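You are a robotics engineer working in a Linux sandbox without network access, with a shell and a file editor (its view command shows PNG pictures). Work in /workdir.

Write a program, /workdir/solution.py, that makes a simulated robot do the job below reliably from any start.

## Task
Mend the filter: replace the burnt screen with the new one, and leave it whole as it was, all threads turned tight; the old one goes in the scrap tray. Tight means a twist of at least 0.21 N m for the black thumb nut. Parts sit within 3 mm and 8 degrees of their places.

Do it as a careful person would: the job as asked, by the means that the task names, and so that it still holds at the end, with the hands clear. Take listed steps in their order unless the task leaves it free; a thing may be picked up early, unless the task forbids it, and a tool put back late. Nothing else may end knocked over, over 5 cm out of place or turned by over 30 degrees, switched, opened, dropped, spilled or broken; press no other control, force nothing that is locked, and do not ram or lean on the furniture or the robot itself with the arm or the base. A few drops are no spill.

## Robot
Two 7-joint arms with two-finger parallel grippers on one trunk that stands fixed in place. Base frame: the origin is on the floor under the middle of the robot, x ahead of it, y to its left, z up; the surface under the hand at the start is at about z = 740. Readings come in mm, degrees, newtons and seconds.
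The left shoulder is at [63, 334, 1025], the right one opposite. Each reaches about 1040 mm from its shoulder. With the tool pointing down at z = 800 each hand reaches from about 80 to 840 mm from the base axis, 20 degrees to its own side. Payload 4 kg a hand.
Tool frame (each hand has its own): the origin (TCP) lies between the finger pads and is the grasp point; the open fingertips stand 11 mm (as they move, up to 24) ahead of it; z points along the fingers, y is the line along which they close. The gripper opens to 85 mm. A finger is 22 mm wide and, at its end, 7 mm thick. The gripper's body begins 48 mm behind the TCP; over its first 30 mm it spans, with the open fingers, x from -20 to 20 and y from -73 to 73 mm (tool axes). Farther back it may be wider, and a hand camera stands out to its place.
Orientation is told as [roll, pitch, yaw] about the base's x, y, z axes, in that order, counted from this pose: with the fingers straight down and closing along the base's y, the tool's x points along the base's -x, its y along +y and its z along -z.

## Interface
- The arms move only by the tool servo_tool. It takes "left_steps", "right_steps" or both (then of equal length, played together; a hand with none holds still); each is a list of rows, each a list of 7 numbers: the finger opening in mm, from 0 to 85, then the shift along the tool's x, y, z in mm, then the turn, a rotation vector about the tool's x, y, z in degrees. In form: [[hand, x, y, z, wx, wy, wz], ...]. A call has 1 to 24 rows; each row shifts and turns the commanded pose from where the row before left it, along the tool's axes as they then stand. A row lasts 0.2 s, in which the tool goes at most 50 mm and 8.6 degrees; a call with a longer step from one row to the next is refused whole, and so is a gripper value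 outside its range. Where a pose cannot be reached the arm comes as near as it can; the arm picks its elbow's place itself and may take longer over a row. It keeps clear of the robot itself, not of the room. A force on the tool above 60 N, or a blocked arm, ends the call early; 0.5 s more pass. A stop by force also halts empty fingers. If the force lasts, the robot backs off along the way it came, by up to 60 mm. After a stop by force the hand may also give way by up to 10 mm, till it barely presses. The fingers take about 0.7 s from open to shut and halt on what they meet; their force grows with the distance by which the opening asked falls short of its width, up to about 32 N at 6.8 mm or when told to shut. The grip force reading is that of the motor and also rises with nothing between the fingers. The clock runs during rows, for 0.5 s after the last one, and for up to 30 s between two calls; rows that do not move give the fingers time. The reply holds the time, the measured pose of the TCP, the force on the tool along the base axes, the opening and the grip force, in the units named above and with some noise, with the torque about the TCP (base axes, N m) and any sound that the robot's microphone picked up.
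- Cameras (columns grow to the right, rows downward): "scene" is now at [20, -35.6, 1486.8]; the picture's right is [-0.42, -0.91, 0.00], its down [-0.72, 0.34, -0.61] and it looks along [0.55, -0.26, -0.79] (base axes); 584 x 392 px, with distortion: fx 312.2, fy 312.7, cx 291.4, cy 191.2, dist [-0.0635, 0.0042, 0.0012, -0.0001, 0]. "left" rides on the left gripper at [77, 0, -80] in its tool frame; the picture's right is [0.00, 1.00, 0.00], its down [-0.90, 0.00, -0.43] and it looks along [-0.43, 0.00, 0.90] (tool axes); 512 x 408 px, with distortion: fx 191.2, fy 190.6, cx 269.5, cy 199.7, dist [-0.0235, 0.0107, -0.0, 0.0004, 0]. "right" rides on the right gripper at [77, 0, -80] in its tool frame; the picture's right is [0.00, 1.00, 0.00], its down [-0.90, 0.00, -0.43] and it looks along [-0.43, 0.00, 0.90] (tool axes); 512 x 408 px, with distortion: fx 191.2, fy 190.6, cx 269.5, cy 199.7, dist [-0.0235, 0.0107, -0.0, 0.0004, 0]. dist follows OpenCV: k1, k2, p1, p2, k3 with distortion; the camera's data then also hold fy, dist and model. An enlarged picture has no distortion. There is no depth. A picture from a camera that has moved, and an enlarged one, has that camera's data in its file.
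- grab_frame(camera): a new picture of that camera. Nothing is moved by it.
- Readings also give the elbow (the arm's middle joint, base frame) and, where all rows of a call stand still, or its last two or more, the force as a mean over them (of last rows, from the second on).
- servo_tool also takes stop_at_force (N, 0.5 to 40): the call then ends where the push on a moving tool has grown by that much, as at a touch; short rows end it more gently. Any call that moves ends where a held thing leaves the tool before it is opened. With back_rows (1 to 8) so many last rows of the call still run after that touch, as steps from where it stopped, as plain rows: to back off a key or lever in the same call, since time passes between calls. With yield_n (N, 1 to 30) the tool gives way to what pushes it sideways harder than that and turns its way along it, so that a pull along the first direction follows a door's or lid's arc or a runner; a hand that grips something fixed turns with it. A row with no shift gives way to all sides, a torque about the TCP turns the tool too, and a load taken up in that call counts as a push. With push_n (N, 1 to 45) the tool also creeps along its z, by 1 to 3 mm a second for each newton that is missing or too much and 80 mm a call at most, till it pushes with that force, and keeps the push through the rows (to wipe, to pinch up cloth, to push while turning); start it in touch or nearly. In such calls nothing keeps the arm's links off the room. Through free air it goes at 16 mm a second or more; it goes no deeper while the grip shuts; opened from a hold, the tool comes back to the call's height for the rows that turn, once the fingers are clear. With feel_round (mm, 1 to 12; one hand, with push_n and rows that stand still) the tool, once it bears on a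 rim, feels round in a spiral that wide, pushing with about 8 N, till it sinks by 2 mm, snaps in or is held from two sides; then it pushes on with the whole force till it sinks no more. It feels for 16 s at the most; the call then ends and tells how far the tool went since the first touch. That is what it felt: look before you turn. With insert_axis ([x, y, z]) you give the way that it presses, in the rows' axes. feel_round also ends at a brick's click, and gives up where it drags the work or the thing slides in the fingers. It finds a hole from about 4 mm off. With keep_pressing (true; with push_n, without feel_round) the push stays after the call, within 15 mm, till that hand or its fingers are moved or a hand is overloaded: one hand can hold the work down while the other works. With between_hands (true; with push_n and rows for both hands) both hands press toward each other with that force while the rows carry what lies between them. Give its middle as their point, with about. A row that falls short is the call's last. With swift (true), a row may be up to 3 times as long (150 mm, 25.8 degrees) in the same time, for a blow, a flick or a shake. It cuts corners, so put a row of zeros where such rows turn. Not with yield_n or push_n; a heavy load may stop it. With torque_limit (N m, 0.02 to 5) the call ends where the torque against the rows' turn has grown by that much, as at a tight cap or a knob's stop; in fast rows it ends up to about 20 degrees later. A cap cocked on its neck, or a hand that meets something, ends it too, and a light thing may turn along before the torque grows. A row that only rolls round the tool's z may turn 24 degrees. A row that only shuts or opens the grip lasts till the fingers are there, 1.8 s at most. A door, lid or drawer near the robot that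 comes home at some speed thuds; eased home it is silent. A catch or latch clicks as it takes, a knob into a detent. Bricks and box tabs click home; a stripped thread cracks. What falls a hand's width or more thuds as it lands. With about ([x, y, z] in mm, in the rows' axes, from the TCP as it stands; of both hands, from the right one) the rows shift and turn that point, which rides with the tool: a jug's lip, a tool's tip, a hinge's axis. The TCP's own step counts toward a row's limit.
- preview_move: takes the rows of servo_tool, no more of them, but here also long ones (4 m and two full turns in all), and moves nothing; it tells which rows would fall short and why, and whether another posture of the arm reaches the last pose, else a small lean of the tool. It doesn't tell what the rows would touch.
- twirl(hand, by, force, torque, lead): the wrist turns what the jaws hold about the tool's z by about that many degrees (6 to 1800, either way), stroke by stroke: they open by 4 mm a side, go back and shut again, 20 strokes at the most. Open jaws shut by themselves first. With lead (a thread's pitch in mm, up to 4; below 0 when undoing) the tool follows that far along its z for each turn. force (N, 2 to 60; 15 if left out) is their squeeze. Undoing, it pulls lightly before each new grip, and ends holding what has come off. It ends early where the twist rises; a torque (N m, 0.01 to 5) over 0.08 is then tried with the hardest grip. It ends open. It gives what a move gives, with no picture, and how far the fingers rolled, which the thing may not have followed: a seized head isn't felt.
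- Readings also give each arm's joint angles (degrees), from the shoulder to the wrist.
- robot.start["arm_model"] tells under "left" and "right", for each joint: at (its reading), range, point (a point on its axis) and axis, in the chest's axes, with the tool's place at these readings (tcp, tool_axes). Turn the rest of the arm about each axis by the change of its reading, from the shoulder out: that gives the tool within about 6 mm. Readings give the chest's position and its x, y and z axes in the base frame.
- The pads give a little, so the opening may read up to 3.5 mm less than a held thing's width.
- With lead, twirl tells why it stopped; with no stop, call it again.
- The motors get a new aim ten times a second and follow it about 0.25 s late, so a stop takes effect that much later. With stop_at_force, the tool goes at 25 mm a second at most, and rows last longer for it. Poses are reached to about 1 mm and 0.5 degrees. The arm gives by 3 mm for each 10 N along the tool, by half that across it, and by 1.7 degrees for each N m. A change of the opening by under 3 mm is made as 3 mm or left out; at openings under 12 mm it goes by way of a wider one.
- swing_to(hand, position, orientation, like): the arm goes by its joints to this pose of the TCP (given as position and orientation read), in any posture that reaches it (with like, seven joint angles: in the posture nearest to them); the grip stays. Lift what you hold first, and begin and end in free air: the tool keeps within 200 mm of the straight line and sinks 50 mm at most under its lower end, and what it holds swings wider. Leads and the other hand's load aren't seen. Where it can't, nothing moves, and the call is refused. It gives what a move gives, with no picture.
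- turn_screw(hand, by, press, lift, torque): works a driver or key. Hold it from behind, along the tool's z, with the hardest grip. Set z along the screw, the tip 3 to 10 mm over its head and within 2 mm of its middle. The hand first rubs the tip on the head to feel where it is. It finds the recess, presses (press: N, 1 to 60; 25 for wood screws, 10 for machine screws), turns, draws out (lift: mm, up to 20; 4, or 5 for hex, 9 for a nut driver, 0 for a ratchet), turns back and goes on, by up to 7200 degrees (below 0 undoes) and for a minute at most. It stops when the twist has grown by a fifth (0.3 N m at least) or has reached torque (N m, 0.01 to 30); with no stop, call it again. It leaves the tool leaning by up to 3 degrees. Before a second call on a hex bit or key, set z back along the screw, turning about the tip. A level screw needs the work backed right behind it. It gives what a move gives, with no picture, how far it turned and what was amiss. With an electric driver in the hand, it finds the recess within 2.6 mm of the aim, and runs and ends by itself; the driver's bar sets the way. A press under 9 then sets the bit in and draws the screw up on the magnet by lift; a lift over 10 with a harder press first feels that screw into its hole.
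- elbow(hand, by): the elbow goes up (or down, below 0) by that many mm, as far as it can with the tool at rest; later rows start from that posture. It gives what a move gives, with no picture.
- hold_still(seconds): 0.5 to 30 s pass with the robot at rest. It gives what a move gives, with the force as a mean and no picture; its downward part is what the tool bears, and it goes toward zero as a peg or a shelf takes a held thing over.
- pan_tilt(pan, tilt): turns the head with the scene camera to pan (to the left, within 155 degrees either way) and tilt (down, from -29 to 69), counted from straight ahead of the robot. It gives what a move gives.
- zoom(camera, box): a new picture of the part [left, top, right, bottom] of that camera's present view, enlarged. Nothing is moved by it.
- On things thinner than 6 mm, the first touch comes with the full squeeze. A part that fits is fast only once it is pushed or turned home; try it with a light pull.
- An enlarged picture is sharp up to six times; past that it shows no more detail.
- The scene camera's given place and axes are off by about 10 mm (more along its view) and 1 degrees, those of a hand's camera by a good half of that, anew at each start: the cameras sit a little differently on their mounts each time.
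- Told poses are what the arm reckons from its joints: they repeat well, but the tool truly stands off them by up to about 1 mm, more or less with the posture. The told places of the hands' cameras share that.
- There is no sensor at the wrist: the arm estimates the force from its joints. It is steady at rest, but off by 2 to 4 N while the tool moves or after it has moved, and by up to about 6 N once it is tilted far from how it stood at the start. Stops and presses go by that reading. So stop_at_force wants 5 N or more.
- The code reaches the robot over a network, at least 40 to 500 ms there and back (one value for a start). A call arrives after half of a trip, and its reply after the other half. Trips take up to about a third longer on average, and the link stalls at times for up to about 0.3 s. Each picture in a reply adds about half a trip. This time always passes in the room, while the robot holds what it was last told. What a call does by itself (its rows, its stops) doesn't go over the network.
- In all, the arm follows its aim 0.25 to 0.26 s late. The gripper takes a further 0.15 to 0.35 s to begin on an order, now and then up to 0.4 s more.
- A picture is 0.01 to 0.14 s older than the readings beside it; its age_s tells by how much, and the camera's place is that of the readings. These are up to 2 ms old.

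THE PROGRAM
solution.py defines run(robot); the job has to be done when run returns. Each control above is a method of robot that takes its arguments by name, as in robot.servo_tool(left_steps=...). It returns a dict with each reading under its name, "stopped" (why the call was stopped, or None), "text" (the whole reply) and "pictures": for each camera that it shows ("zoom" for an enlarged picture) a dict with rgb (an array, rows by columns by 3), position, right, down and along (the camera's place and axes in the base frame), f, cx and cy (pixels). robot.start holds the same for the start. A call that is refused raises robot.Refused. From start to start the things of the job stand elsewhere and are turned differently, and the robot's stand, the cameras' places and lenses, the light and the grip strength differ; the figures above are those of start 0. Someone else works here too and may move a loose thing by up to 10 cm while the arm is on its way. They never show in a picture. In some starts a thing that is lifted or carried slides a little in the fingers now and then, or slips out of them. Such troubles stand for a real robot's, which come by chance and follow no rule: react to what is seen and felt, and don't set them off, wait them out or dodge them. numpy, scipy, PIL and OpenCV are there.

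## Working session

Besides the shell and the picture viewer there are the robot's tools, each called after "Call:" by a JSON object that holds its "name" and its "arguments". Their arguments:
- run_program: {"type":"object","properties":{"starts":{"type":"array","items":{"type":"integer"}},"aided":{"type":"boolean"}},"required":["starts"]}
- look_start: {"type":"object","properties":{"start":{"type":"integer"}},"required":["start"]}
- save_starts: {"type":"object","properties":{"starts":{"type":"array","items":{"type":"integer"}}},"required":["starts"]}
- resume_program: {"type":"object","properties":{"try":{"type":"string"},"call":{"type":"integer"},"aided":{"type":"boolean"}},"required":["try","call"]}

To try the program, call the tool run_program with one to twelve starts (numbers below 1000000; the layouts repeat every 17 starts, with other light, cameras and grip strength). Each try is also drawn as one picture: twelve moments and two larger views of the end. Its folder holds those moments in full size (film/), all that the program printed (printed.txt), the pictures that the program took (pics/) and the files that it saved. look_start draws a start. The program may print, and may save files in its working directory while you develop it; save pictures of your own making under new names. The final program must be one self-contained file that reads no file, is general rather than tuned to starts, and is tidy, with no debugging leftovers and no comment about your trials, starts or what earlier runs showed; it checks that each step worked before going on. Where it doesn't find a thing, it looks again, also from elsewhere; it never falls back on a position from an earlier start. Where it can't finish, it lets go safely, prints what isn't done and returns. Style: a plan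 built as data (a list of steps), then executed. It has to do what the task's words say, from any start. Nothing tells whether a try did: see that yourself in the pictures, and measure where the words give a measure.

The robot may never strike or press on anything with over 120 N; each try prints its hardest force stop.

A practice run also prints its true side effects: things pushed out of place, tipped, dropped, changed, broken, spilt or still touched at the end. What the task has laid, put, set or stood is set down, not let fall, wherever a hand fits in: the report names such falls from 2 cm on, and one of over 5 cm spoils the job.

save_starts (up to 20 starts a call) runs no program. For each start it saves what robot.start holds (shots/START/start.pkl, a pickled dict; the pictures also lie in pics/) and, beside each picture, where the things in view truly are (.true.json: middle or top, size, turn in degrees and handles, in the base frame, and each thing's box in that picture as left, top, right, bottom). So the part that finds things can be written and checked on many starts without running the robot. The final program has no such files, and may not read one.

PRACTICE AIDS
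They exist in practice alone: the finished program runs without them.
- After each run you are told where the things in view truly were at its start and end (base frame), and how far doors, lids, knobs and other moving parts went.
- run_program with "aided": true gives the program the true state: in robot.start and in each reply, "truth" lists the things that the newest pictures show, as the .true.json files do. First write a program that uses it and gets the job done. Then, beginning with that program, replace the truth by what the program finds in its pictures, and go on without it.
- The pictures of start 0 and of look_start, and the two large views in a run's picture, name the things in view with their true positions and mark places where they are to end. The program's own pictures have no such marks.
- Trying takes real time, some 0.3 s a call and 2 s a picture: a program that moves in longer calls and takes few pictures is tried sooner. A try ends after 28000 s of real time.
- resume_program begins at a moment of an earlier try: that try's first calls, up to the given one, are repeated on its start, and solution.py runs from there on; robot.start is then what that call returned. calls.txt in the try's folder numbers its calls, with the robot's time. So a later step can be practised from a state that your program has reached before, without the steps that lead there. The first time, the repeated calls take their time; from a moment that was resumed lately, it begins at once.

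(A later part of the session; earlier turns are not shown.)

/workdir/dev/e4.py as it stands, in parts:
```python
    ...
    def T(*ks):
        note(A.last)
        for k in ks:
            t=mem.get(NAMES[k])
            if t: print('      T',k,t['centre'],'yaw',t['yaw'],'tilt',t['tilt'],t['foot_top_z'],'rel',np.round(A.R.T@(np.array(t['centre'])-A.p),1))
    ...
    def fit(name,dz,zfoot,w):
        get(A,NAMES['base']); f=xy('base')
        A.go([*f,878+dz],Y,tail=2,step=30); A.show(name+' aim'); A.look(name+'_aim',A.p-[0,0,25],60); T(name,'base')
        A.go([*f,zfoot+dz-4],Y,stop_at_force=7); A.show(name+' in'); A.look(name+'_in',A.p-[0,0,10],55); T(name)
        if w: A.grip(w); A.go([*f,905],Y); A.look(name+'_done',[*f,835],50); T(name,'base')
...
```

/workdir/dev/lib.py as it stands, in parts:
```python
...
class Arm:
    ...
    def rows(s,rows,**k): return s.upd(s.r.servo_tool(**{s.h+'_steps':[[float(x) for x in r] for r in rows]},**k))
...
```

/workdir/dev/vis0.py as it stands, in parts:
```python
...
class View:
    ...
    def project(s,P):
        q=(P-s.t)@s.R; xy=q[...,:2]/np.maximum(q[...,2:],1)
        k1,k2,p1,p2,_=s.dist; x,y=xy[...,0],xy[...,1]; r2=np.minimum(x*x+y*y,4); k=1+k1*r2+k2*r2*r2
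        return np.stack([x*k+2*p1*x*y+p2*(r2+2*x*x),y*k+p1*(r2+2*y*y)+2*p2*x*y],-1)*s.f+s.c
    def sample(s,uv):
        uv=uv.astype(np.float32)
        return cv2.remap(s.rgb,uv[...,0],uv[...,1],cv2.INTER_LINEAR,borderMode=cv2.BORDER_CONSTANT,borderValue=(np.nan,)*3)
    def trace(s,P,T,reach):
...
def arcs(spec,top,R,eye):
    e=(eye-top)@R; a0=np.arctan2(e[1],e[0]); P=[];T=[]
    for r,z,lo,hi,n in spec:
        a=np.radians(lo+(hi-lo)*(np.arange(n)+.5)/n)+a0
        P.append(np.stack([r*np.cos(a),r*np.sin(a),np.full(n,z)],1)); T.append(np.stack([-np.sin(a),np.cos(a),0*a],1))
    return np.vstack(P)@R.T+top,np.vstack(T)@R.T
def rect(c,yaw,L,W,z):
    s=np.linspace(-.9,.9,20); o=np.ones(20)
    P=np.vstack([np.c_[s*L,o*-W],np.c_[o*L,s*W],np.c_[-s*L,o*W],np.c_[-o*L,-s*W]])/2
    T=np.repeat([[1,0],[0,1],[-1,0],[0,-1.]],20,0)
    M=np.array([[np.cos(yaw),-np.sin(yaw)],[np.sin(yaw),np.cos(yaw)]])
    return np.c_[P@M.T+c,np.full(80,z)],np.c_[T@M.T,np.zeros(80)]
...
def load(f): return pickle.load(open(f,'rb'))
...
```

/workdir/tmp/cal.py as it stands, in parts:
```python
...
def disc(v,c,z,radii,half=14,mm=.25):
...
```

View /workdir/tmp/m.png

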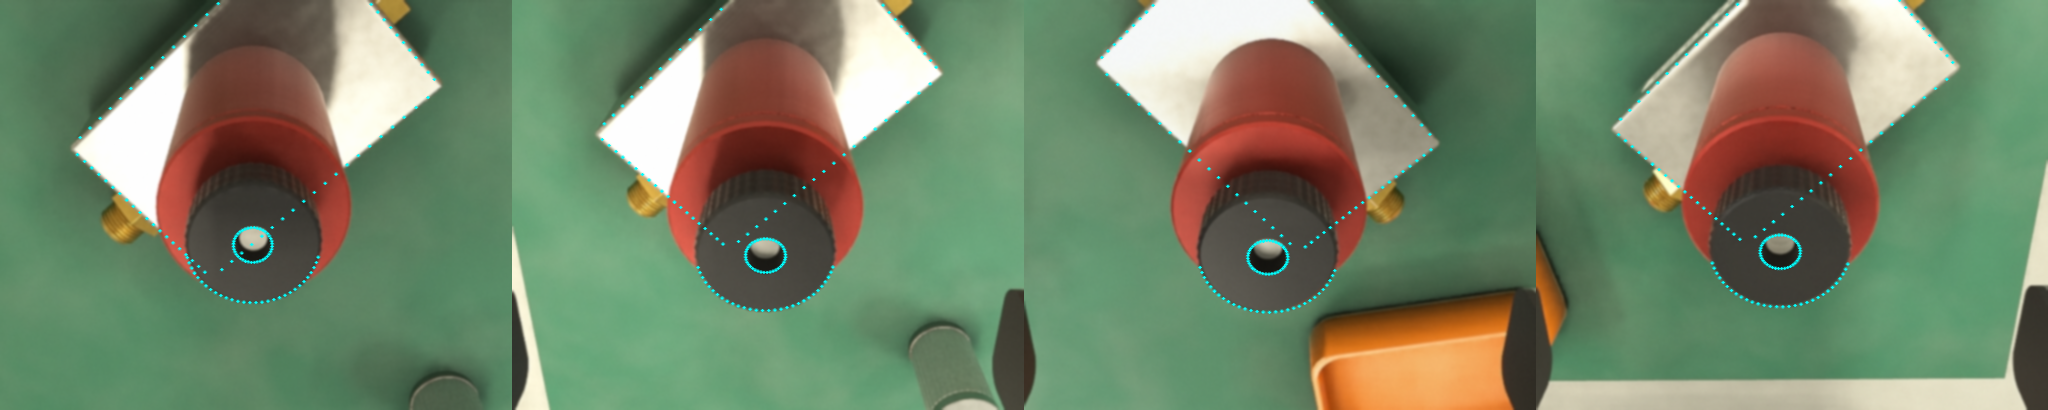

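```bash
cd /workdir; cat > tmp/dims.py <<'E'
import sys; sys.path[:0]=['dev','tmp']; from vis0 import *; from cal import disc
np.set_printoptions(precision=2,suppress=True,linewidth=200)
FIX=load('tmp/fix.pkl')
print('rect edges, measured offset outward from 100x66 at z 778 per side; eye in block frame')
for s in (2,3,7,12):
    x=FIX[s]
    for n in ('rod','old_on','new_aim','old_held1'):
        v=View(load(f'runs/006_start{s}/{n}.pkl')['pic'],x[:6]); P,T=rect(x[6:8],x[8],100,66,778)
        uv,nn,w=v.trace(P,T,3)
        O=np.c_[T[:,1],-T[:,0],0*w]; k=((v.project(P+O)-v.project(P))*nn).sum(1)
        d=((uv-v.project(P))*nn).sum(1)/k; d[w<.5]=np.nan
        e=v.t[:2]-x[6:8]; e=np.array([[np.cos(x[8]),np.sin(x[8])],[-np.sin(x[8]),np.cos(x[8])]])@e
        print(s,n,'-W,+L,+W,-L',np.nanmedian(d.reshape(4,20),1),'eye',e.round())
def prof(v,top,r0,r1,z,sect):
    e=v.t-top; a0=np.arctan2(e[1],e[0]); a=a0+np.radians(np.concatenate([np.linspace(c-20,c+20,15) for c in sect])); r=np.arange(r0,r1,.05)
    P=np.stack([r[None]*np.cos(a)[:,None],r[None]*np.sin(a)[:,None],np.full((len(a),len(r)),z)],-1)+top
    im=v.sample(v.project(P)); g=np.nanmean(np.linalg.norm(im[:,4:]-im[:,:-4],axis=2),0); r=r[2:-2]
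    pk=[i for i in range(1,len(g)-1) if g[i]>=g[i-1] and g[i]>g[i+1] and g[i]>.3*g.max() and g[i]==g[max(0,i-6):i+7].max()]
    return ' '.join(f'{r[i]:.2f}({g[i]:.0f})' for i in pk)
for name,n,h,R,rh in [('black thumb nut','nut_laid',18,14.8,4.25),('screen retainer','ring_see',11,16,6),('new screen','new_see',50,14.8,6.1),('filter bell','bell_laid',75,23.2,4.8),('burnt screen','old_laid',54,14.8,6.1)]:
  for s in (2,3,7,12):
    d=load(f'runs/006_start{s}/{n}.pkl'); v=View(d['pic'],FIX[s][:6]); t=tru(d,name); z=741+h
    c,sc=disc(v,np.array(t['centre'][:2]),z,[rh,R],half=5,mm=.1); top=np.array([*c,z])
    print(n,s,c-t['centre'][:2],'| hole near',prof(v,top,3,8,0,[0]),'side',prof(v,top,3,8,0,[90,-90]),'far',prof(v,top,3,8,0,[180]),'| rim near',prof(v,top,R-2,R+3,0,[0]),'side',prof(v,top,R-2,R+2,0,[100,-100]),'far',prof(v,top,R-2,R+2,0,[180]),'| foot',prof(v,top,R-3,R+3,-min(h,50) if h<60 else -75,[0]))
E
python3 tmp/dims.py 2>&1 | grep -v Warn
```

```text
  print(s,n,'-W,+L,+W,-L',np.nanmedian(d.reshape(4,20),1),'eye',e.round())
  im=v.sample(v.project(P)); g=np.nanmean(np.linalg.norm(im[:,4:]-im[:,:-4],axis=2),0); r=r[2:-2]
rect edges, measured offset outward from 100x66 at z 778 per side; eye in block frame
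2 rod -W,+L,+W,-L [ 0.37  0.33 -0.69  1.31] eye [-19.  75.]
2 old_on -W,+L,+W,-L [ 0.01  0.68 -0.34  0.95] eye [-17.  74.]
2 new_aim -W,+L,+W,-L [0.03 0.56 0.14 1.04] eye [-17.  76.]
2 old_held1 -W,+L,+W,-L [-0.04  0.36  0.12  1.22] eye [-18.  75.]
3 rod -W,+L,+W,-L [0.24 1.02 0.99 1.28] eye [-56.  52.]
3 old_on -W,+L,+W,-L [0.18 1.16 0.97 0.97] eye [-54.  53.]
3 new_aim -W,+L,+W,-L [0.15 1.03 1.03 1.44] eye [-54.  54.]
3 old_held1 -W,+L,+W,-L [0.44 1.18 0.74 1.33] eye [-55.  54.]
7 rod -W,+L,+W,-L [-0.21  1.74  0.01  0.53] eye [26. 65.]
7 old_on -W,+L,+W,-L [-0.21  1.93  0.18  0.41] eye [27. 65.]
7 new_aim -W,+L,+W,-L [-0.6   1.62  0.61  0.82] eye [26. 67.]
7 old_held1 -W,+L,+W,-L [-0.31  1.9   0.36  0.61] eye [26. 65.]
12 rod -W,+L,+W,-L [ 0.45   nan -0.48  0.37] eye [ 77. -11.]
12 old_on -W,+L,+W,-L [ 0.21   nan -0.2   0.58] eye [ 75. -12.]
12 new_aim -W,+L,+W,-L [ 0.47   nan -0.28  0.28] eye [ 75. -12.]
12 old_held1 -W,+L,+W,-L [ 0.58   nan -0.46  0.21] eye [ 75. -12.]
nut_laid 2 [0.2 1.7] | hole near 4.05(29) side 4.25(30) far 4.40(27) | rim near 15.10(7) 16.95(2) side 13.95(7) 14.65(13) far 14.60(19) | foot 12.00(4) 13.55(5) 14.40(5) 17.25(3)
nut_laid 3 [-1.   0.9] | hole near 4.45(44) side 4.20(47) far 3.95(42) | rim near 14.55(29) side 14.15(25) 14.90(14) far 13.95(11) | foot 12.75(4) 14.10(3)
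nut_laid 7 [0.4 0.9] | hole near 4.35(55) side 4.30(58) far 4.20(46) | rim near 14.15(29) side 14.10(27) 14.75(16) far 14.05(11) 14.60(12) | foot 12.35(5) 13.55(4)
nut_laid 12 [ 0.4 -1.9] | hole near 4.25(55) side 4.30(61) far 4.30(57) | rim near 14.10(22) 15.35(7) side 14.15(25) 14.80(31) far 14.65(22) | foot 12.40(5) 13.55(9)
ring_see 2 [0.5 1.6] | hole near 4.90(32) 5.60(62) side 4.35(41) 5.90(42) far 3.85(65) | rim near 16.45(64) side 15.40(47) 16.20(24) far 15.55(55) | foot 15.60(8) 16.60(5)
ring_see 3 [-0.1  1.7] | hole near 6.00(72) side 4.25(31) 5.85(66) far 3.45(58) 5.75(38) | rim near 15.70(25) 17.15(56) side 15.55(64) far 15.45(56) | foot 16.25(6) 18.50(3)
ring_see 7 [0.1 1.3] | hole near 5.00(39) 5.70(81) side 4.40(47) 5.90(63) far 3.85(60) 6.15(50) | rim near 15.15(48) 16.60(62) side 15.45(67) far 15.65(68) | foot 15.85(9)
ring_see 12 [ 0.4 -2.1] | hole near 5.05(33) 5.75(76) side 4.35(61) 5.90(43) far 3.85(81) 6.05(27) | rim near 15.25(28) 16.70(77) side 15.50(56) 16.30(29) far 15.60(50) | foot 15.90(9) 16.75(5)
new_see 2 [0. 2.] | hole near 5.75(79) side 4.25(47) 5.85(55) far 3.55(68) 5.95(35) | rim near 15.00(58) 16.75(31) side 14.40(58) far 14.45(52) | foot 12.35(35) 13.15(50)
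new_see 3 [-0.4  1.1] | hole near 5.80(92) side 4.30(31) 5.85(81) far 3.55(56) 5.90(49) | rim near 14.65(47) 15.25(56) 17.10(27) side 14.65(73) far 14.65(57) | foot 12.45(29) 13.35(43)
new_see 7 [0.4 0.7] | hole near 5.85(107) side 4.25(46) 5.90(70) far 3.55(80) 5.95(52) | rim near 14.45(46) 15.10(69) 17.10(40) side 14.50(64) far 14.55(59) | foot 12.50(36) 13.35(53)
new_see 12 [-0.3 -1.3] | hole near 5.85(118) side 4.35(73) 5.90(65) far 3.65(130) | rim near 15.10(96) 17.05(39) side 14.60(51) far 14.65(65) | foot 12.55(25) 13.30(49)
bell_laid 2 [0.6 1.8] | hole near 4.30(59) side 4.40(51) far 4.55(42) | rim near 22.25(12) 23.35(34) 25.45(16) 25.95(16) side 22.95(33) far 22.55(28) | foot 23.10(19)
bell_laid 3 [0.1 1.4] | hole near 4.45(66) side 4.45(67) far 4.45(56) | rim near 22.70(22) 23.90(25) 25.90(10) side 22.75(30) 23.20(31) far  | foot 23.40(9)
bell_laid 7 [-0.2  1. ] | hole near 4.25(77) side 4.50(71) far 4.80(62) | rim near 22.35(22) 23.55(35) 25.85(23) side 22.65(22) 23.20(32) far  | foot 23.35(21)
bell_laid 12 [ 0.4 -1.6] | hole near 4.30(102) side 4.55(98) far 4.70(84) | rim near 22.45(12) 23.65(27) side 23.20(61) far  | foot 23.40(18)
old_laid 2 [0.3 1.1] | hole near 5.10(27) 5.80(19) side 4.30(16) 5.90(15) far 3.70(20) 5.95(13) | rim near 14.30(13) 14.85(11) side 14.75(27) far 14.50(19) | foot 14.60(30)
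old_laid 3 [0.3 1.1] | hole near 5.25(25) 5.85(25) side 4.35(12) 5.90(25) far 3.65(16) 5.95(21) | rim near 14.65(19) side 14.95(20) far 14.85(18) | foot 14.90(23)
old_laid 7 [0.2 1.3] | hole near 5.30(32) 5.95(30) side 4.25(15) 5.90(27) far 3.55(24) 5.85(23) | rim near 14.55(18) 15.15(13) side 14.85(24) far 14.60(20) | foot 14.90(27)
old_laid 12 [-0.7 -1.5] | hole near 5.35(48) 6.00(28) side 4.25(21) 5.95(41) far 3.60(38) 5.90(33) | rim near 14.55(20) 15.20(11) side 14.85(81) far 14.55(27) | foot 12.50(12) 14.95(33)
```

```bash
cd /workdir; cat > tmp/col.py <<'E'
import sys,json,warnings; warnings.simplefilter('ignore'); sys.path[:0]=['dev','tmp']; from vis0 import *
np.set_printoptions(precision=0,suppress=True,linewidth=200)
FIX=load('tmp/fix.pkl')
def hsv(px): 
    h=cv2.cvtColor(np.nan_to_num(px).astype(np.float32).reshape(1,-1,3)/255,cv2.COLOR_RGB2HSV)[0]; h[:,0]=(h[:,0]+60)%360-60; h[:,1:]*=100
    q=np.percentile(h,[10,90],axis=0); return ' '.join(f'{a:.0f}..{b:.0f}' for a,b in q.T)
a=np.linspace(0,6.28,60)
for name,n,z,r in [('black thumb nut','nut_laid',759,10),('screen retainer','ring_laid',752,11),('new screen','new_see',791,10),('filter bell','bell_laid',816,15),('burnt screen','old_laid',795,10),('burnt screen','old_laid',748,30),('black thumb nut','nut_laid',741,24)]:
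  o=[]
  for s in (0,2,3,7,9,12):
    try:
        d=load(f'runs/006_start{s}/{n}.pkl'); v=View(d['pic'],FIX[s][:6]); t=tru(d,name)
        if (s in (0,9) and n not in('nut_laid','bell_laid','new_see')): continue
        P=np.c_[t['centre'][0]+r*np.cos(a),t['centre'][1]+r*np.sin(a),0*a+z]; o.append(hsv(v.sample(v.project(P)[None])))
    except Exception as e: pass
  print(n,z,' | '.join(o))
for s in range(17):
    d=load(f'shots/{s}/start.pkl'); v=View(d['pictures']['scene']); T={t['name']:t for t in json.load(open(f'shots/{s}/pics/000_scene.true.json'))['things']}
    X,Y=np.meshgrid(np.arange(200,1000,2.),np.arange(-600,400,2.),indexing='ij'); im=np.nan_to_num(v.sample(v.project(np.stack([X,Y,0*X+741],-1))))
    h=cv2.cvtColor(im/255,cv2.COLOR_RGB2HSV); g=((h[...,0]>95)&(h[...,0]<185)&(h[...,1]>.2)&(h[...,2]>.12)).astype(np.uint8)
    n,l,st,_=cv2.connectedComponentsWithStats(g); k=1+st[1:,4].argmax(); m=l==k
    (cx,cy),(w,hh),ang=cv2.minAreaRect(np.c_[X[m],Y[m]].astype(np.float32)); tub=np.array(T['tub']['centre'][:2])
    c=np.array(T['scrap tray']['centre']); 
    print(s,np.array([cx,cy])-tub,round(w),round(hh),round(ang),'mat',hsv(im[m]),'tray',hsv(v.sample(v.project(c+np.c_[25*np.cos(a),25*np.sin(a),0*a])[None])),'table',hsv(v.sample(v.project(np.c_[tub[0]-90+0*a,tub[1]-135+a,0*a+740])[None])))
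E
python3 tmp/col.py
```

```text
nut_laid 759 21..28 6..7 41..50 | 27..38 10..12 28..34 | 42..45 11..11 46..56 | 1..19 3..4 35..44 | 33..38 12..14 23..26 | 20..24 11..13 43..51
ring_laid 752 41..43 61..65 81..99 | 45..63 20..60 95..99 | 43..59 27..60 77..82 | 46..60 31..61 100..100
new_see 791 43..218 1..2 94..96 | 35..40 10..13 66..90 | 33..264 0..9 98..100 | 33..256 0..6 71..85 | 38..40 11..15 70..96 | 31..110 0..16 88..100
bell_laid 816 5..5 40..54 89..89 | 5..6 67..70 69..72 | 7..8 56..67 81..92 | 0..4 0..65 0..76 | 6..7 62..69 86..100 | 5..8 57..67 94..100
old_laid 795 22..27 22..30 30..41 | 29..33 20..27 37..46 | 19..22 15..23 32..40 | 21..22 27..29 48..61
old_laid 748 20..26 29..75 31..100 | 21..30 25..74 37..99 | 20..27 24..72 34..86 | 20..33 29..69 43..100
nut_laid 741 29..141 7..33 33..55 | 70..137 12..33 32..55 | 45..133 11..31 41..54 | 18..146 3..33 35..47 | 38..135 13..32 26..55 | 124..135 21..29 52..67
0 [ 102. -321.] 350 348 90 mat 128..138 24..32 45..56 tray 25..27 50..67 99..100 table 31..32 13..13 87..88
1 [  87. -344.] 348 346 90 mat 140..147 28..38 38..47 tray 22..25 67..80 76..98 table 42..45 4..5 49..54
2 [  83. -326.] 351 356 1 mat 137..144 29..39 44..51 tray 23..28 57..91 64..98 table 64..67 7..7 69..71
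3 [  90. -322.] 356 356 90 mat 119..133 26..34 44..51 tray 23..28 58..74 89..100 table 44..46 15..16 76..77
4 [  88. -327.] 347 352 1 mat 128..139 27..36 39..47 tray 23..26 59..78 79..94 table 42..44 12..13 67..69
5 [ 104. -316.] 355 358 89 mat 147..151 29..37 43..54 tray 22..27 53..69 97..100 table 50..53 3..3 81..81
6 [  99. -335.] 357 355 90 mat 125..136 25..34 41..49 tray 23..26 48..68 95..96 table 36..36 14..15 61..64
7 [  96. -330.] 362 363 0 mat 148..152 30..40 47..58 tray 24..29 51..64 96..100 table 113..120 2..3 76..79
8 [  83. -343.] 367 364 89 mat 143..148 29..39 40..53 tray 23..27 50..92 66..99 table 62..63 5..5 71..74
9 [  89. -302.] 360 359 0 mat 115..131 24..32 44..53 tray 21..28 53..93 72..100 table 102..107 20..21 55..55
10 [ 105. -329.] 354 354 0 mat 123..136 27..37 45..54 tray 27..29 49..69 94..96 table 54..55 13..13 74..75
11 [  88. -323.] 348 346 90 mat 138..145 30..38 37..47 tray 23..26 55..71 76..90 table 56..59 7..7 68..70
12 [  92. -353.] 360 362 0 mat 138..146 28..39 47..57 tray 23..32 51..86 72..100 table 68..72 6..6 61..66
13 [  82. -319.] 357 357 89 mat 154..158 30..41 42..51 tray 22..26 56..89 76..99 table 165..175 3..6 76..78
14 [ 104. -314.] 358 358 90 mat 147..151 29..38 46..57 tray 24..29 46..65 99..100 table 64..71 3..4 85..85
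15 [ 103. -328.] 361 361 1 mat 128..138 27..35 39..48 tray 24..26 61..76 96..99 table 42..43 13..13 72..74
16 [  92. -321.] 354 352 90 mat 155..157 29..39 43..51 tray 21..26 52..66 94..100 table 229..233 1..1 75..77
```

```bash
cd /workdir; cat > tmp/tip.py <<'E'
import sys,warnings; warnings.simplefilter('ignore'); sys.path[:0]=['dev','tmp']; from vis0 import *; from cal import disc
np.set_printoptions(precision=2,suppress=True,linewidth=200)
FIX=load('tmp/fix.pkl'); rows=[]
for s in (2,3,7,12):
    x0=FIX[s]; row=[]; print(s)
    o1=[];o2=[]
    for n in ('bell_on','ring_on','old_on','rod','new_done','ring_done','bell_done','new_aim','ring_aim','bell_aim','nut_aim'):
        v=View(load(f'runs/006_start{s}/{n}.pkl')['pic'],x0[:6])
        x,r,w,E=fit(lambda x:[(v,*rect(x[:2],x[2],102,66.4,778))],x0[6:9],[3,3,.05],[3,1.5,.8])
        o2.append(f'{x[0]-x0[6]:.1f},{x[1]-x0[7]:.1f}')
        if 'aim' in n: continue
        x,r,w,E=fit(lambda x:[(v,*arcs([(x[2],0,-180,180,36)],np.array([*x[:2],867]),np.eye(3),v.t))],[*x0[6:8],3],[1,1,.2],[1,.6,.4])
        o1.append(f'{x[0]-x0[6]:.1f},{x[1]-x0[7]:.1f} r{x[2]:.1f} {np.mean(w*(abs(r)<.2)):.1f}')
        P=arcs([(x[2],0,-180,180,8)],np.array([*x[:2],867]),np.eye(3),v.t)[0]; u=v.project(np.array([*x0[6:8],867])).astype(int)
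        im=cv2.resize(np.clip(v.rgb,0,255).astype(np.uint8)[u[1]-35:u[1]+35,u[0]-35:u[0]+35],None,fx=3,fy=3,interpolation=cv2.INTER_CUBIC)
        for p in v.project(P): cv2.circle(im,tuple(((p-u+35.5)*3-.5).round().astype(int).tolist()),1,(0,0,255),-1)
        row.append(im)
    print('  tip',' | '.join(o1)); print('  rect',' | '.join(o2))
    rows.append(np.hstack(row))
cv2.imwrite('tmp/m.png',np.vstack(rows)[...,::-1])
E
python3 tmp/tip.py
```

```text
2
  tip -0.4,0.4 r3.0 1.0 | -0.4,0.6 r2.9 0.8 | -0.3,0.3 r3.0 0.8 | -0.5,0.5 r2.9 0.8 | -0.3,0.1 r2.9 0.9 | -0.3,0.2 r2.9 0.8 | -0.6,0.3 r3.0 1.0
  rect -0.6,0.3 | -0.5,0.6 | -0.4,0.2 | -0.7,0.6 | -0.3,-0.0 | -0.4,0.1 | -0.8,0.2 | 0.1,0.2 | 0.0,-0.1 | -0.0,0.3 | -0.2,0.4
3
  tip 0.0,-0.2 r3.0 1.0 | 0.0,-0.1 r3.0 1.0 | -0.1,0.1 r3.0 1.0 | -0.2,0.1 r3.0 1.0 | -0.1,-0.1 r3.0 1.0 | -0.1,0.1 r3.0 1.0 | -0.4,-0.1 r3.0 1.0
  rect 0.7,-0.6 | 0.3,-0.2 | 0.3,-0.2 | 0.1,0.1 | 0.1,-0.1 | 0.3,-0.2 | 0.3,-0.4 | 0.5,-0.2 | 0.5,-0.2 | 0.6,0.0 | 0.8,-0.0
7
  tip -0.2,-0.3 r3.0 1.0 | -0.1,-0.1 r3.0 1.0 | 0.2,-0.2 r3.0 0.9 | 0.1,-0.2 r3.0 0.9 | -0.1,-0.1 r3.0 1.0 | 0.0,-0.2 r3.0 1.0 | 0.2,-0.0 r3.0 1.0
  rect 0.1,-0.5 | 0.1,-0.2 | 0.4,-0.4 | 0.3,-0.4 | 0.1,-0.2 | 0.3,-0.3 | 0.4,-0.2 | 0.6,0.1 | 0.3,-0.3 | 0.7,0.2 | 0.6,0.1
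12
  tip 0.2,0.1 r3.0 1.0 | -0.0,0.2 r3.0 1.0 | 0.3,0.3 r3.0 1.0 | 0.1,0.0 r3.0 1.0 | 0.1,0.1 r3.0 1.0 | 0.0,-0.1 r3.0 1.0 | 0.0,0.1 r3.0 1.0
  rect 0.1,-0.7 | -0.3,-0.3 | 0.1,-0.4 | -0.5,-0.7 | -0.1,-0.5 | -0.2,-0.6 | -0.2,-0.1 | -0.2,-0.8 | -0.2,-0.7 | -0.3,-0.6 | -0.3,-0.0
```

View /workdir/tmp/m.png

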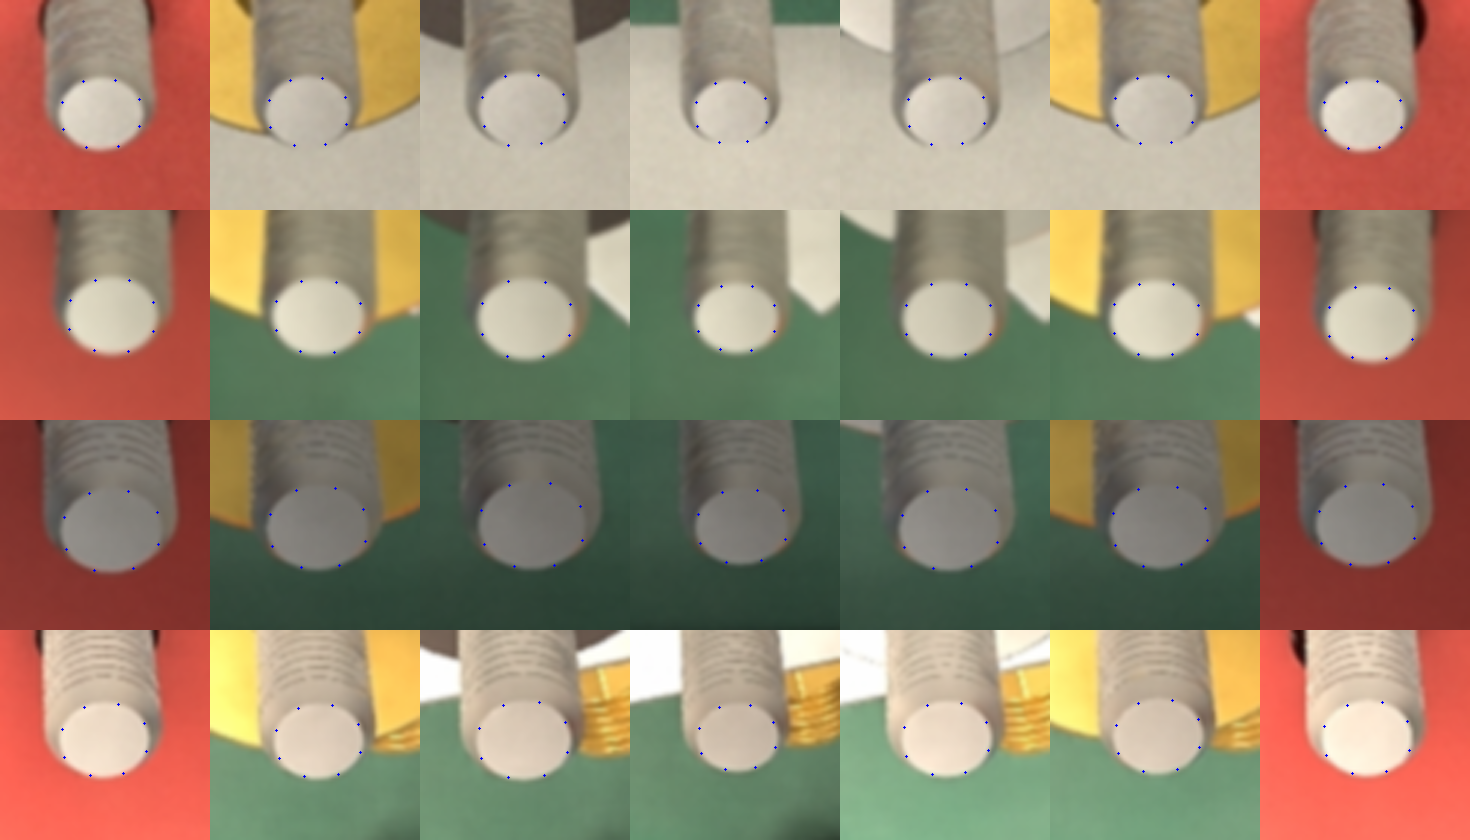

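```bash
cd /workdir; ls; ls dev tmp runs; cat dev/lib.py; cat dev/e4.py
```

```text
__pycache__
dev
pics
runs
shots
solution.py
start0
tmp
dev:
e1.py
e2.py
e3.py
e4.py
lib.py
vis0.py

runs:
002_start6
003_start6
004_start6
005_start1
005_start6
006_start0
006_start12
006_start2
006_start3
006_start7
006_start9

tmp:
cal.py
col.py
crop.py
dims.py
fix.pkl
g0.png
g1.png
m.png
m2.png
mont.py
rel.py
sum.py
tip.py
import numpy as np, cv2, pickle
from scipy.spatial.transform import Rotation as Rot
R0=np.diag([-1.,1.,-1.])
def rot(o): return Rot.from_euler('xyz',o,degrees=True).as_matrix()@R0
class Arm:
    def __init__(s,robot,hand):
        s.r=robot; s.h=hand; s.last=robot.start; s.open=85; s.n=0
    def upd(s,r):
        if s.h+'_position' in r: s.last=r
        return r
    @property
    def p(s): return np.array(s.last[s.h+'_position'],float)
    @property
    def R(s): return rot(s.last[s.h+'_orientation'])
    def show(s,tag):
        l=s.last;h=s.h
        print(tag,'t',l['time'],l[h+'_position'],l[h+'_orientation'],'F',l[h+'_force'],'M',l[h+'_moment'],'w',l[h+'_width'],'g',l[h+'_grasp_force'],'stop',(l['stopped'] or '')[:90],'j4 j7',l[h+'_joint angles'][3],l[h+'_joint angles'][6],[(k,v) for k,v in l.items() if 'sound' in k or 'hear' in k or 'short' in k] or '')
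    def rows(s,rows,**k): return s.upd(s.r.servo_tool(**{s.h+'_steps':[[float(x) for x in r] for r in rows]},**k))
    def go(s,p,o=None,step=40,w=None,tail=0,**k):
        if w is not None: s.open=w
        R=s.R; R1=R if o is None else rot(o)
        rv=Rot.from_matrix(R.T@R1).as_rotvec(); d=np.array(p,float)-s.p
        n=int(max(1,np.ceil(np.linalg.norm(d)/step),np.ceil(np.degrees(np.linalg.norm(rv))/8)))
        rows=[];Rk=R
        for i in range(n):
            rows.append([s.open,*(Rk.T@d/n),*np.degrees(rv/n)]); Rk=Rk@Rot.from_rotvec(rv/n).as_matrix()
        rows+=[[s.open,0,0,0,0,0,0]]*tail
        for i in range(0,len(rows),24):
            r=s.rows(rows[i:i+24],**k)
            if r['stopped']: break
        return r
    def grip(s,w):
        s.open=w; return s.rows([[w,0,0,0,0,0,0]])
    def pic(s,name,box=None,cam=None):
        cam=cam or s.h
        r=s.r.grab_frame(camera=cam) if box is None else s.r.zoom(camera=cam,box=[float(b) for b in box])
        p=r['pictures'][cam if box is None else 'zoom']
        cv2.imwrite(name+'.png',p['rgb'][...,::-1])
        pickle.dump(dict(pic=p,read={k:v for k,v in s.last.items() if k not in('pictures','truth')},truth=r.get('truth')),open(name+'.pkl','wb'))
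        return r
    def look(s,name,P,half=45):
        R=s.R; c=R.T@(np.array(P,float)-s.p)-np.array([77,0,-80])
        x,y,z=c[1],c@[-.9028,0,-.4301],c@[-.4301,0,.9028]
        u,v=269.5+191*x/z,199.7+191*y/z; h=max(191*half/z,34)
        return s.pic(name,[u-h*1.255,v-h,u+h*1.255,v+h])
def thing(r,n):
    for t in r['truth']:
        if t['name']==n and 'centre' in t: return t
def tr(r,names=('glue filter base','black thumb nut','filter bell')):
    for t in r['truth']:
        if 'centre' in t and not any(x in t['name'] for x in('port','manif','tub','towel','slip','stamp','leaf')): print('     T',t['name'],t['centre'],t.get('size'),t.get('yaw'),t.get('tilt'),t.get('foot_top_z'))
import time
mem={}
def note(r):
    for t in r['truth']:
        if 'centre' in t: mem[t['name']]=t
    return r
def get(A,name):
    note(A.r.grab_frame(camera=A.h)); return mem[name]
def spin(A,deg,w_open,**k):
    n=int(np.ceil(abs(deg)/24)); d=deg/n
    A.open=0
    r=A.rows([[0,0,0,0,0,0,0]]+[[0,0,0,1.25*d/360,0,0,d]]*n,**k); A.show(' spun')
    if r['stopped']: return r
    A.open=w_open
    r=A.rows([[w_open,0,0,0,0,0,0]]+[[w_open,0,0,0,0,0,-d]]*n)
    return r
NAMES=dict(nut='black thumb nut',bell='filter bell',ring='screen retainer',old='burnt screen',new='new screen',base='glue filter base',tray='scrap tray')
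def run(robot):
    t0=time.time()
    A=Arm(robot,'right'); L=Arm(robot,'left'); note(robot.start)
    def T(*ks):
        note(A.last)
        for k in ks:
            t=mem.get(NAMES[k])
            if t: print('      T',k,t['centre'],'yaw',t['yaw'],'tilt',t['tilt'],t['foot_top_z'],'rel',np.round(A.R.T@(np.array(t['centre'])-A.p),1))
    xy=lambda k:np.array(mem[NAMES[k]]['centre'][:2])
    f=xy('base'); SH=np.array([62,-335.])
    tub=np.array(mem['tub']['centre'][:2])
    obs=[(f,85),(xy('new'),30),(xy('tray'),60)]; spots=[]
    G=np.array([[x,y] for x in np.arange(tub[0]-45,tub[0]+200,5) for y in np.arange(tub[1]-450,tub[1]-200,5)])
    G=G[np.linalg.norm(G-SH,axis=1)<650]
    for i in range(3):
        d=np.min([np.linalg.norm(G-c,axis=1)-r for c,r in obs],axis=0); j=d.argmax(); spots.append(G[j]); obs.append((G[j],25)); print('spot',G[j],d[j])
    L.go([400,330,1130],[0,0,0])
    A.pic('scene',cam='scene'); A.pic('scenez',[146,98,438,294],cam='scene')
    YW=[90,135,180][int(f[0])%3]; Y=[0,0,YW]
    def cap(p):
        d=np.array(p[:2])-SH; h=np.sqrt(724**2-(p[2]+310-1025)**2); n=np.linalg.norm(d)
        return [*(SH+d*min(1,h/n)),p[2]]
    A.go(cap([*(f+xy('tray')+xy('new'))/3,1030]),[0,0,90]); A.show('above'); A.pic('survey')
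    for i,(yw,z) in enumerate([(90,950),(90,905),(180,905),(270,905),(180,940),(50,905)]):
        A.go([*f,z],[0,0,yw],tail=2); A.show('cal'); A.look(f'cal{i}',[*f,850],50)
    get(A,NAMES['base']); T('base'); f=xy('base')
    A.go([*f,877],[0,0,50],w=42); A.show('at')
    for i in range(6): spin(A,-300,39)
    T('nut','base')
    for i in range(3):
        r=A.upd(robot.twirl(hand='right',by=-720,force=30,lead=-1.25)); print(r['text'].split('head pan')[1].split('\n')[1:]); A.show('tw'); T('nut')
        if r['right_width']<35: break
    A.open=0
    A.go(A.p+[0,0,30]); A.show('up')
    j7=A.last['right_joint angles'][6]; yw=A.last['right_orientation'][2]
    un=yw+360*round((j7+180-yw)/360)
    A.go(A.p,[0,0,(un+YW)/2]); A.go([*f,A.p[2]],Y)
    A.look('nut_up',A.p-[0,0,30],50); T('nut')
    def put(name,xy,zfoot,drop,w):
        z=max(A.p[2],880+drop)
        A.go(cap([*xy,z]),Y,step=30); A.show(name+' carried'); T(name)
        A.go([*xy,zfoot+drop+12],Y); A.look(name+'_over',A.p-[0,0,drop/2],55);T(name)
        A.go([*xy,zfoot+drop-4],Y,stop_at_force=6); A.show(name+' down')
        A.grip(w); A.go(A.p+[0,0,50],Y); A.look(name+'_laid',[*xy,zfoot+20],50); T(name); A.go(cap([*xy,915]),Y)
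    put('nut',spots[0],741,24,50)
    def off(name,zg,zfoot,w,zc):
        A.go([*f,905],Y,w=w); note(A.look(name+'_on',[*f,zc],50)); T('base')
        A.go([*f,zg],Y,stop_at_force=8); A.grip(0); A.show(name); A.look(name+'_held0',[*f,zg-10],55); T(name)
        A.go([*f,875+zg-zfoot],Y,step=15); A.show(name+' up'); note(A.look(name+'_held1',A.p-[0,0,25],60)); T(name,'ring','old')
    off('bell',836,778,66,835); put('bell',spots[1],741,58,66)
    off('ring',856,834,50,835); put('ring',spots[2],741,22,50)
    off('old',830,784,48,825); get(A,NAMES['tray']); put('old',xy('tray'),745,46,48)
    A.go([*f,905],Y,w=48); A.look('rod',[*f,835],55); A.pic('rodw')
    print('real',time.time()-t0)
    def pick(name,dz,w):
        A.go(cap([*xy(name),930]),Y,w=w); note(A.pic(name+'_wide')); T(name); p=xy(name)
        A.go([*p,741+dz+45],Y); note(A.look(name+'_see',mem[NAMES[name]]['centre'],45)); T(name)
        if np.linalg.norm(p-xy(name))>2:
            print('MOVED'); p=xy(name); A.go([*p,741+dz+45],Y)
        A.go([*p,741+dz],Y,stop_at_force=8); A.grip(0); A.show(name+' grip'); A.look(name+'_got0',A.p-[0,0,10],55); T(name)
        A.go([*p,761+dz],Y); A.show(name+' lift'); T(name)
        A.go(cap([*p,878+dz]),Y,step=30); A.show(name+' high'); T(name)
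    def fit(name,dz,zfoot,w):
        get(A,NAMES['base']); f=xy('base')
        A.go([*f,878+dz],Y,tail=2,step=30); A.show(name+' aim'); A.look(name+'_aim',A.p-[0,0,25],60); T(name,'base')
        A.go([*f,zfoot+dz-4],Y,stop_at_force=7); A.show(name+' in'); A.look(name+'_in',A.p-[0,0,10],55); T(name)
        if w: A.grip(w); A.go([*f,905],Y); A.look(name+'_done',[*f,835],50); T(name,'base')
    pick('new',46,48); fit('new',46,784,48)
    pick('ring',22,48); fit('ring',22,834,48)
    pick('bell',58,66); fit('bell',58,778,66)
    pick('nut',24,48); fit('nut',24,856,0)
    print('real',time.time()-t0)
    for i in range(5):
        r=A.upd(robot.twirl(hand='right',by=1800,force=30,lead=1.25,torque=0.3)); print(r['text'].split('head pan')[1].split('\n')[1:]); A.show('tw'); T('nut','base')
        if r['stopped']: break
    A.open=44; A.go(A.p+[0,0,35]); A.look('end',[*f,850],50)
    print('real',time.time()-t0)
```

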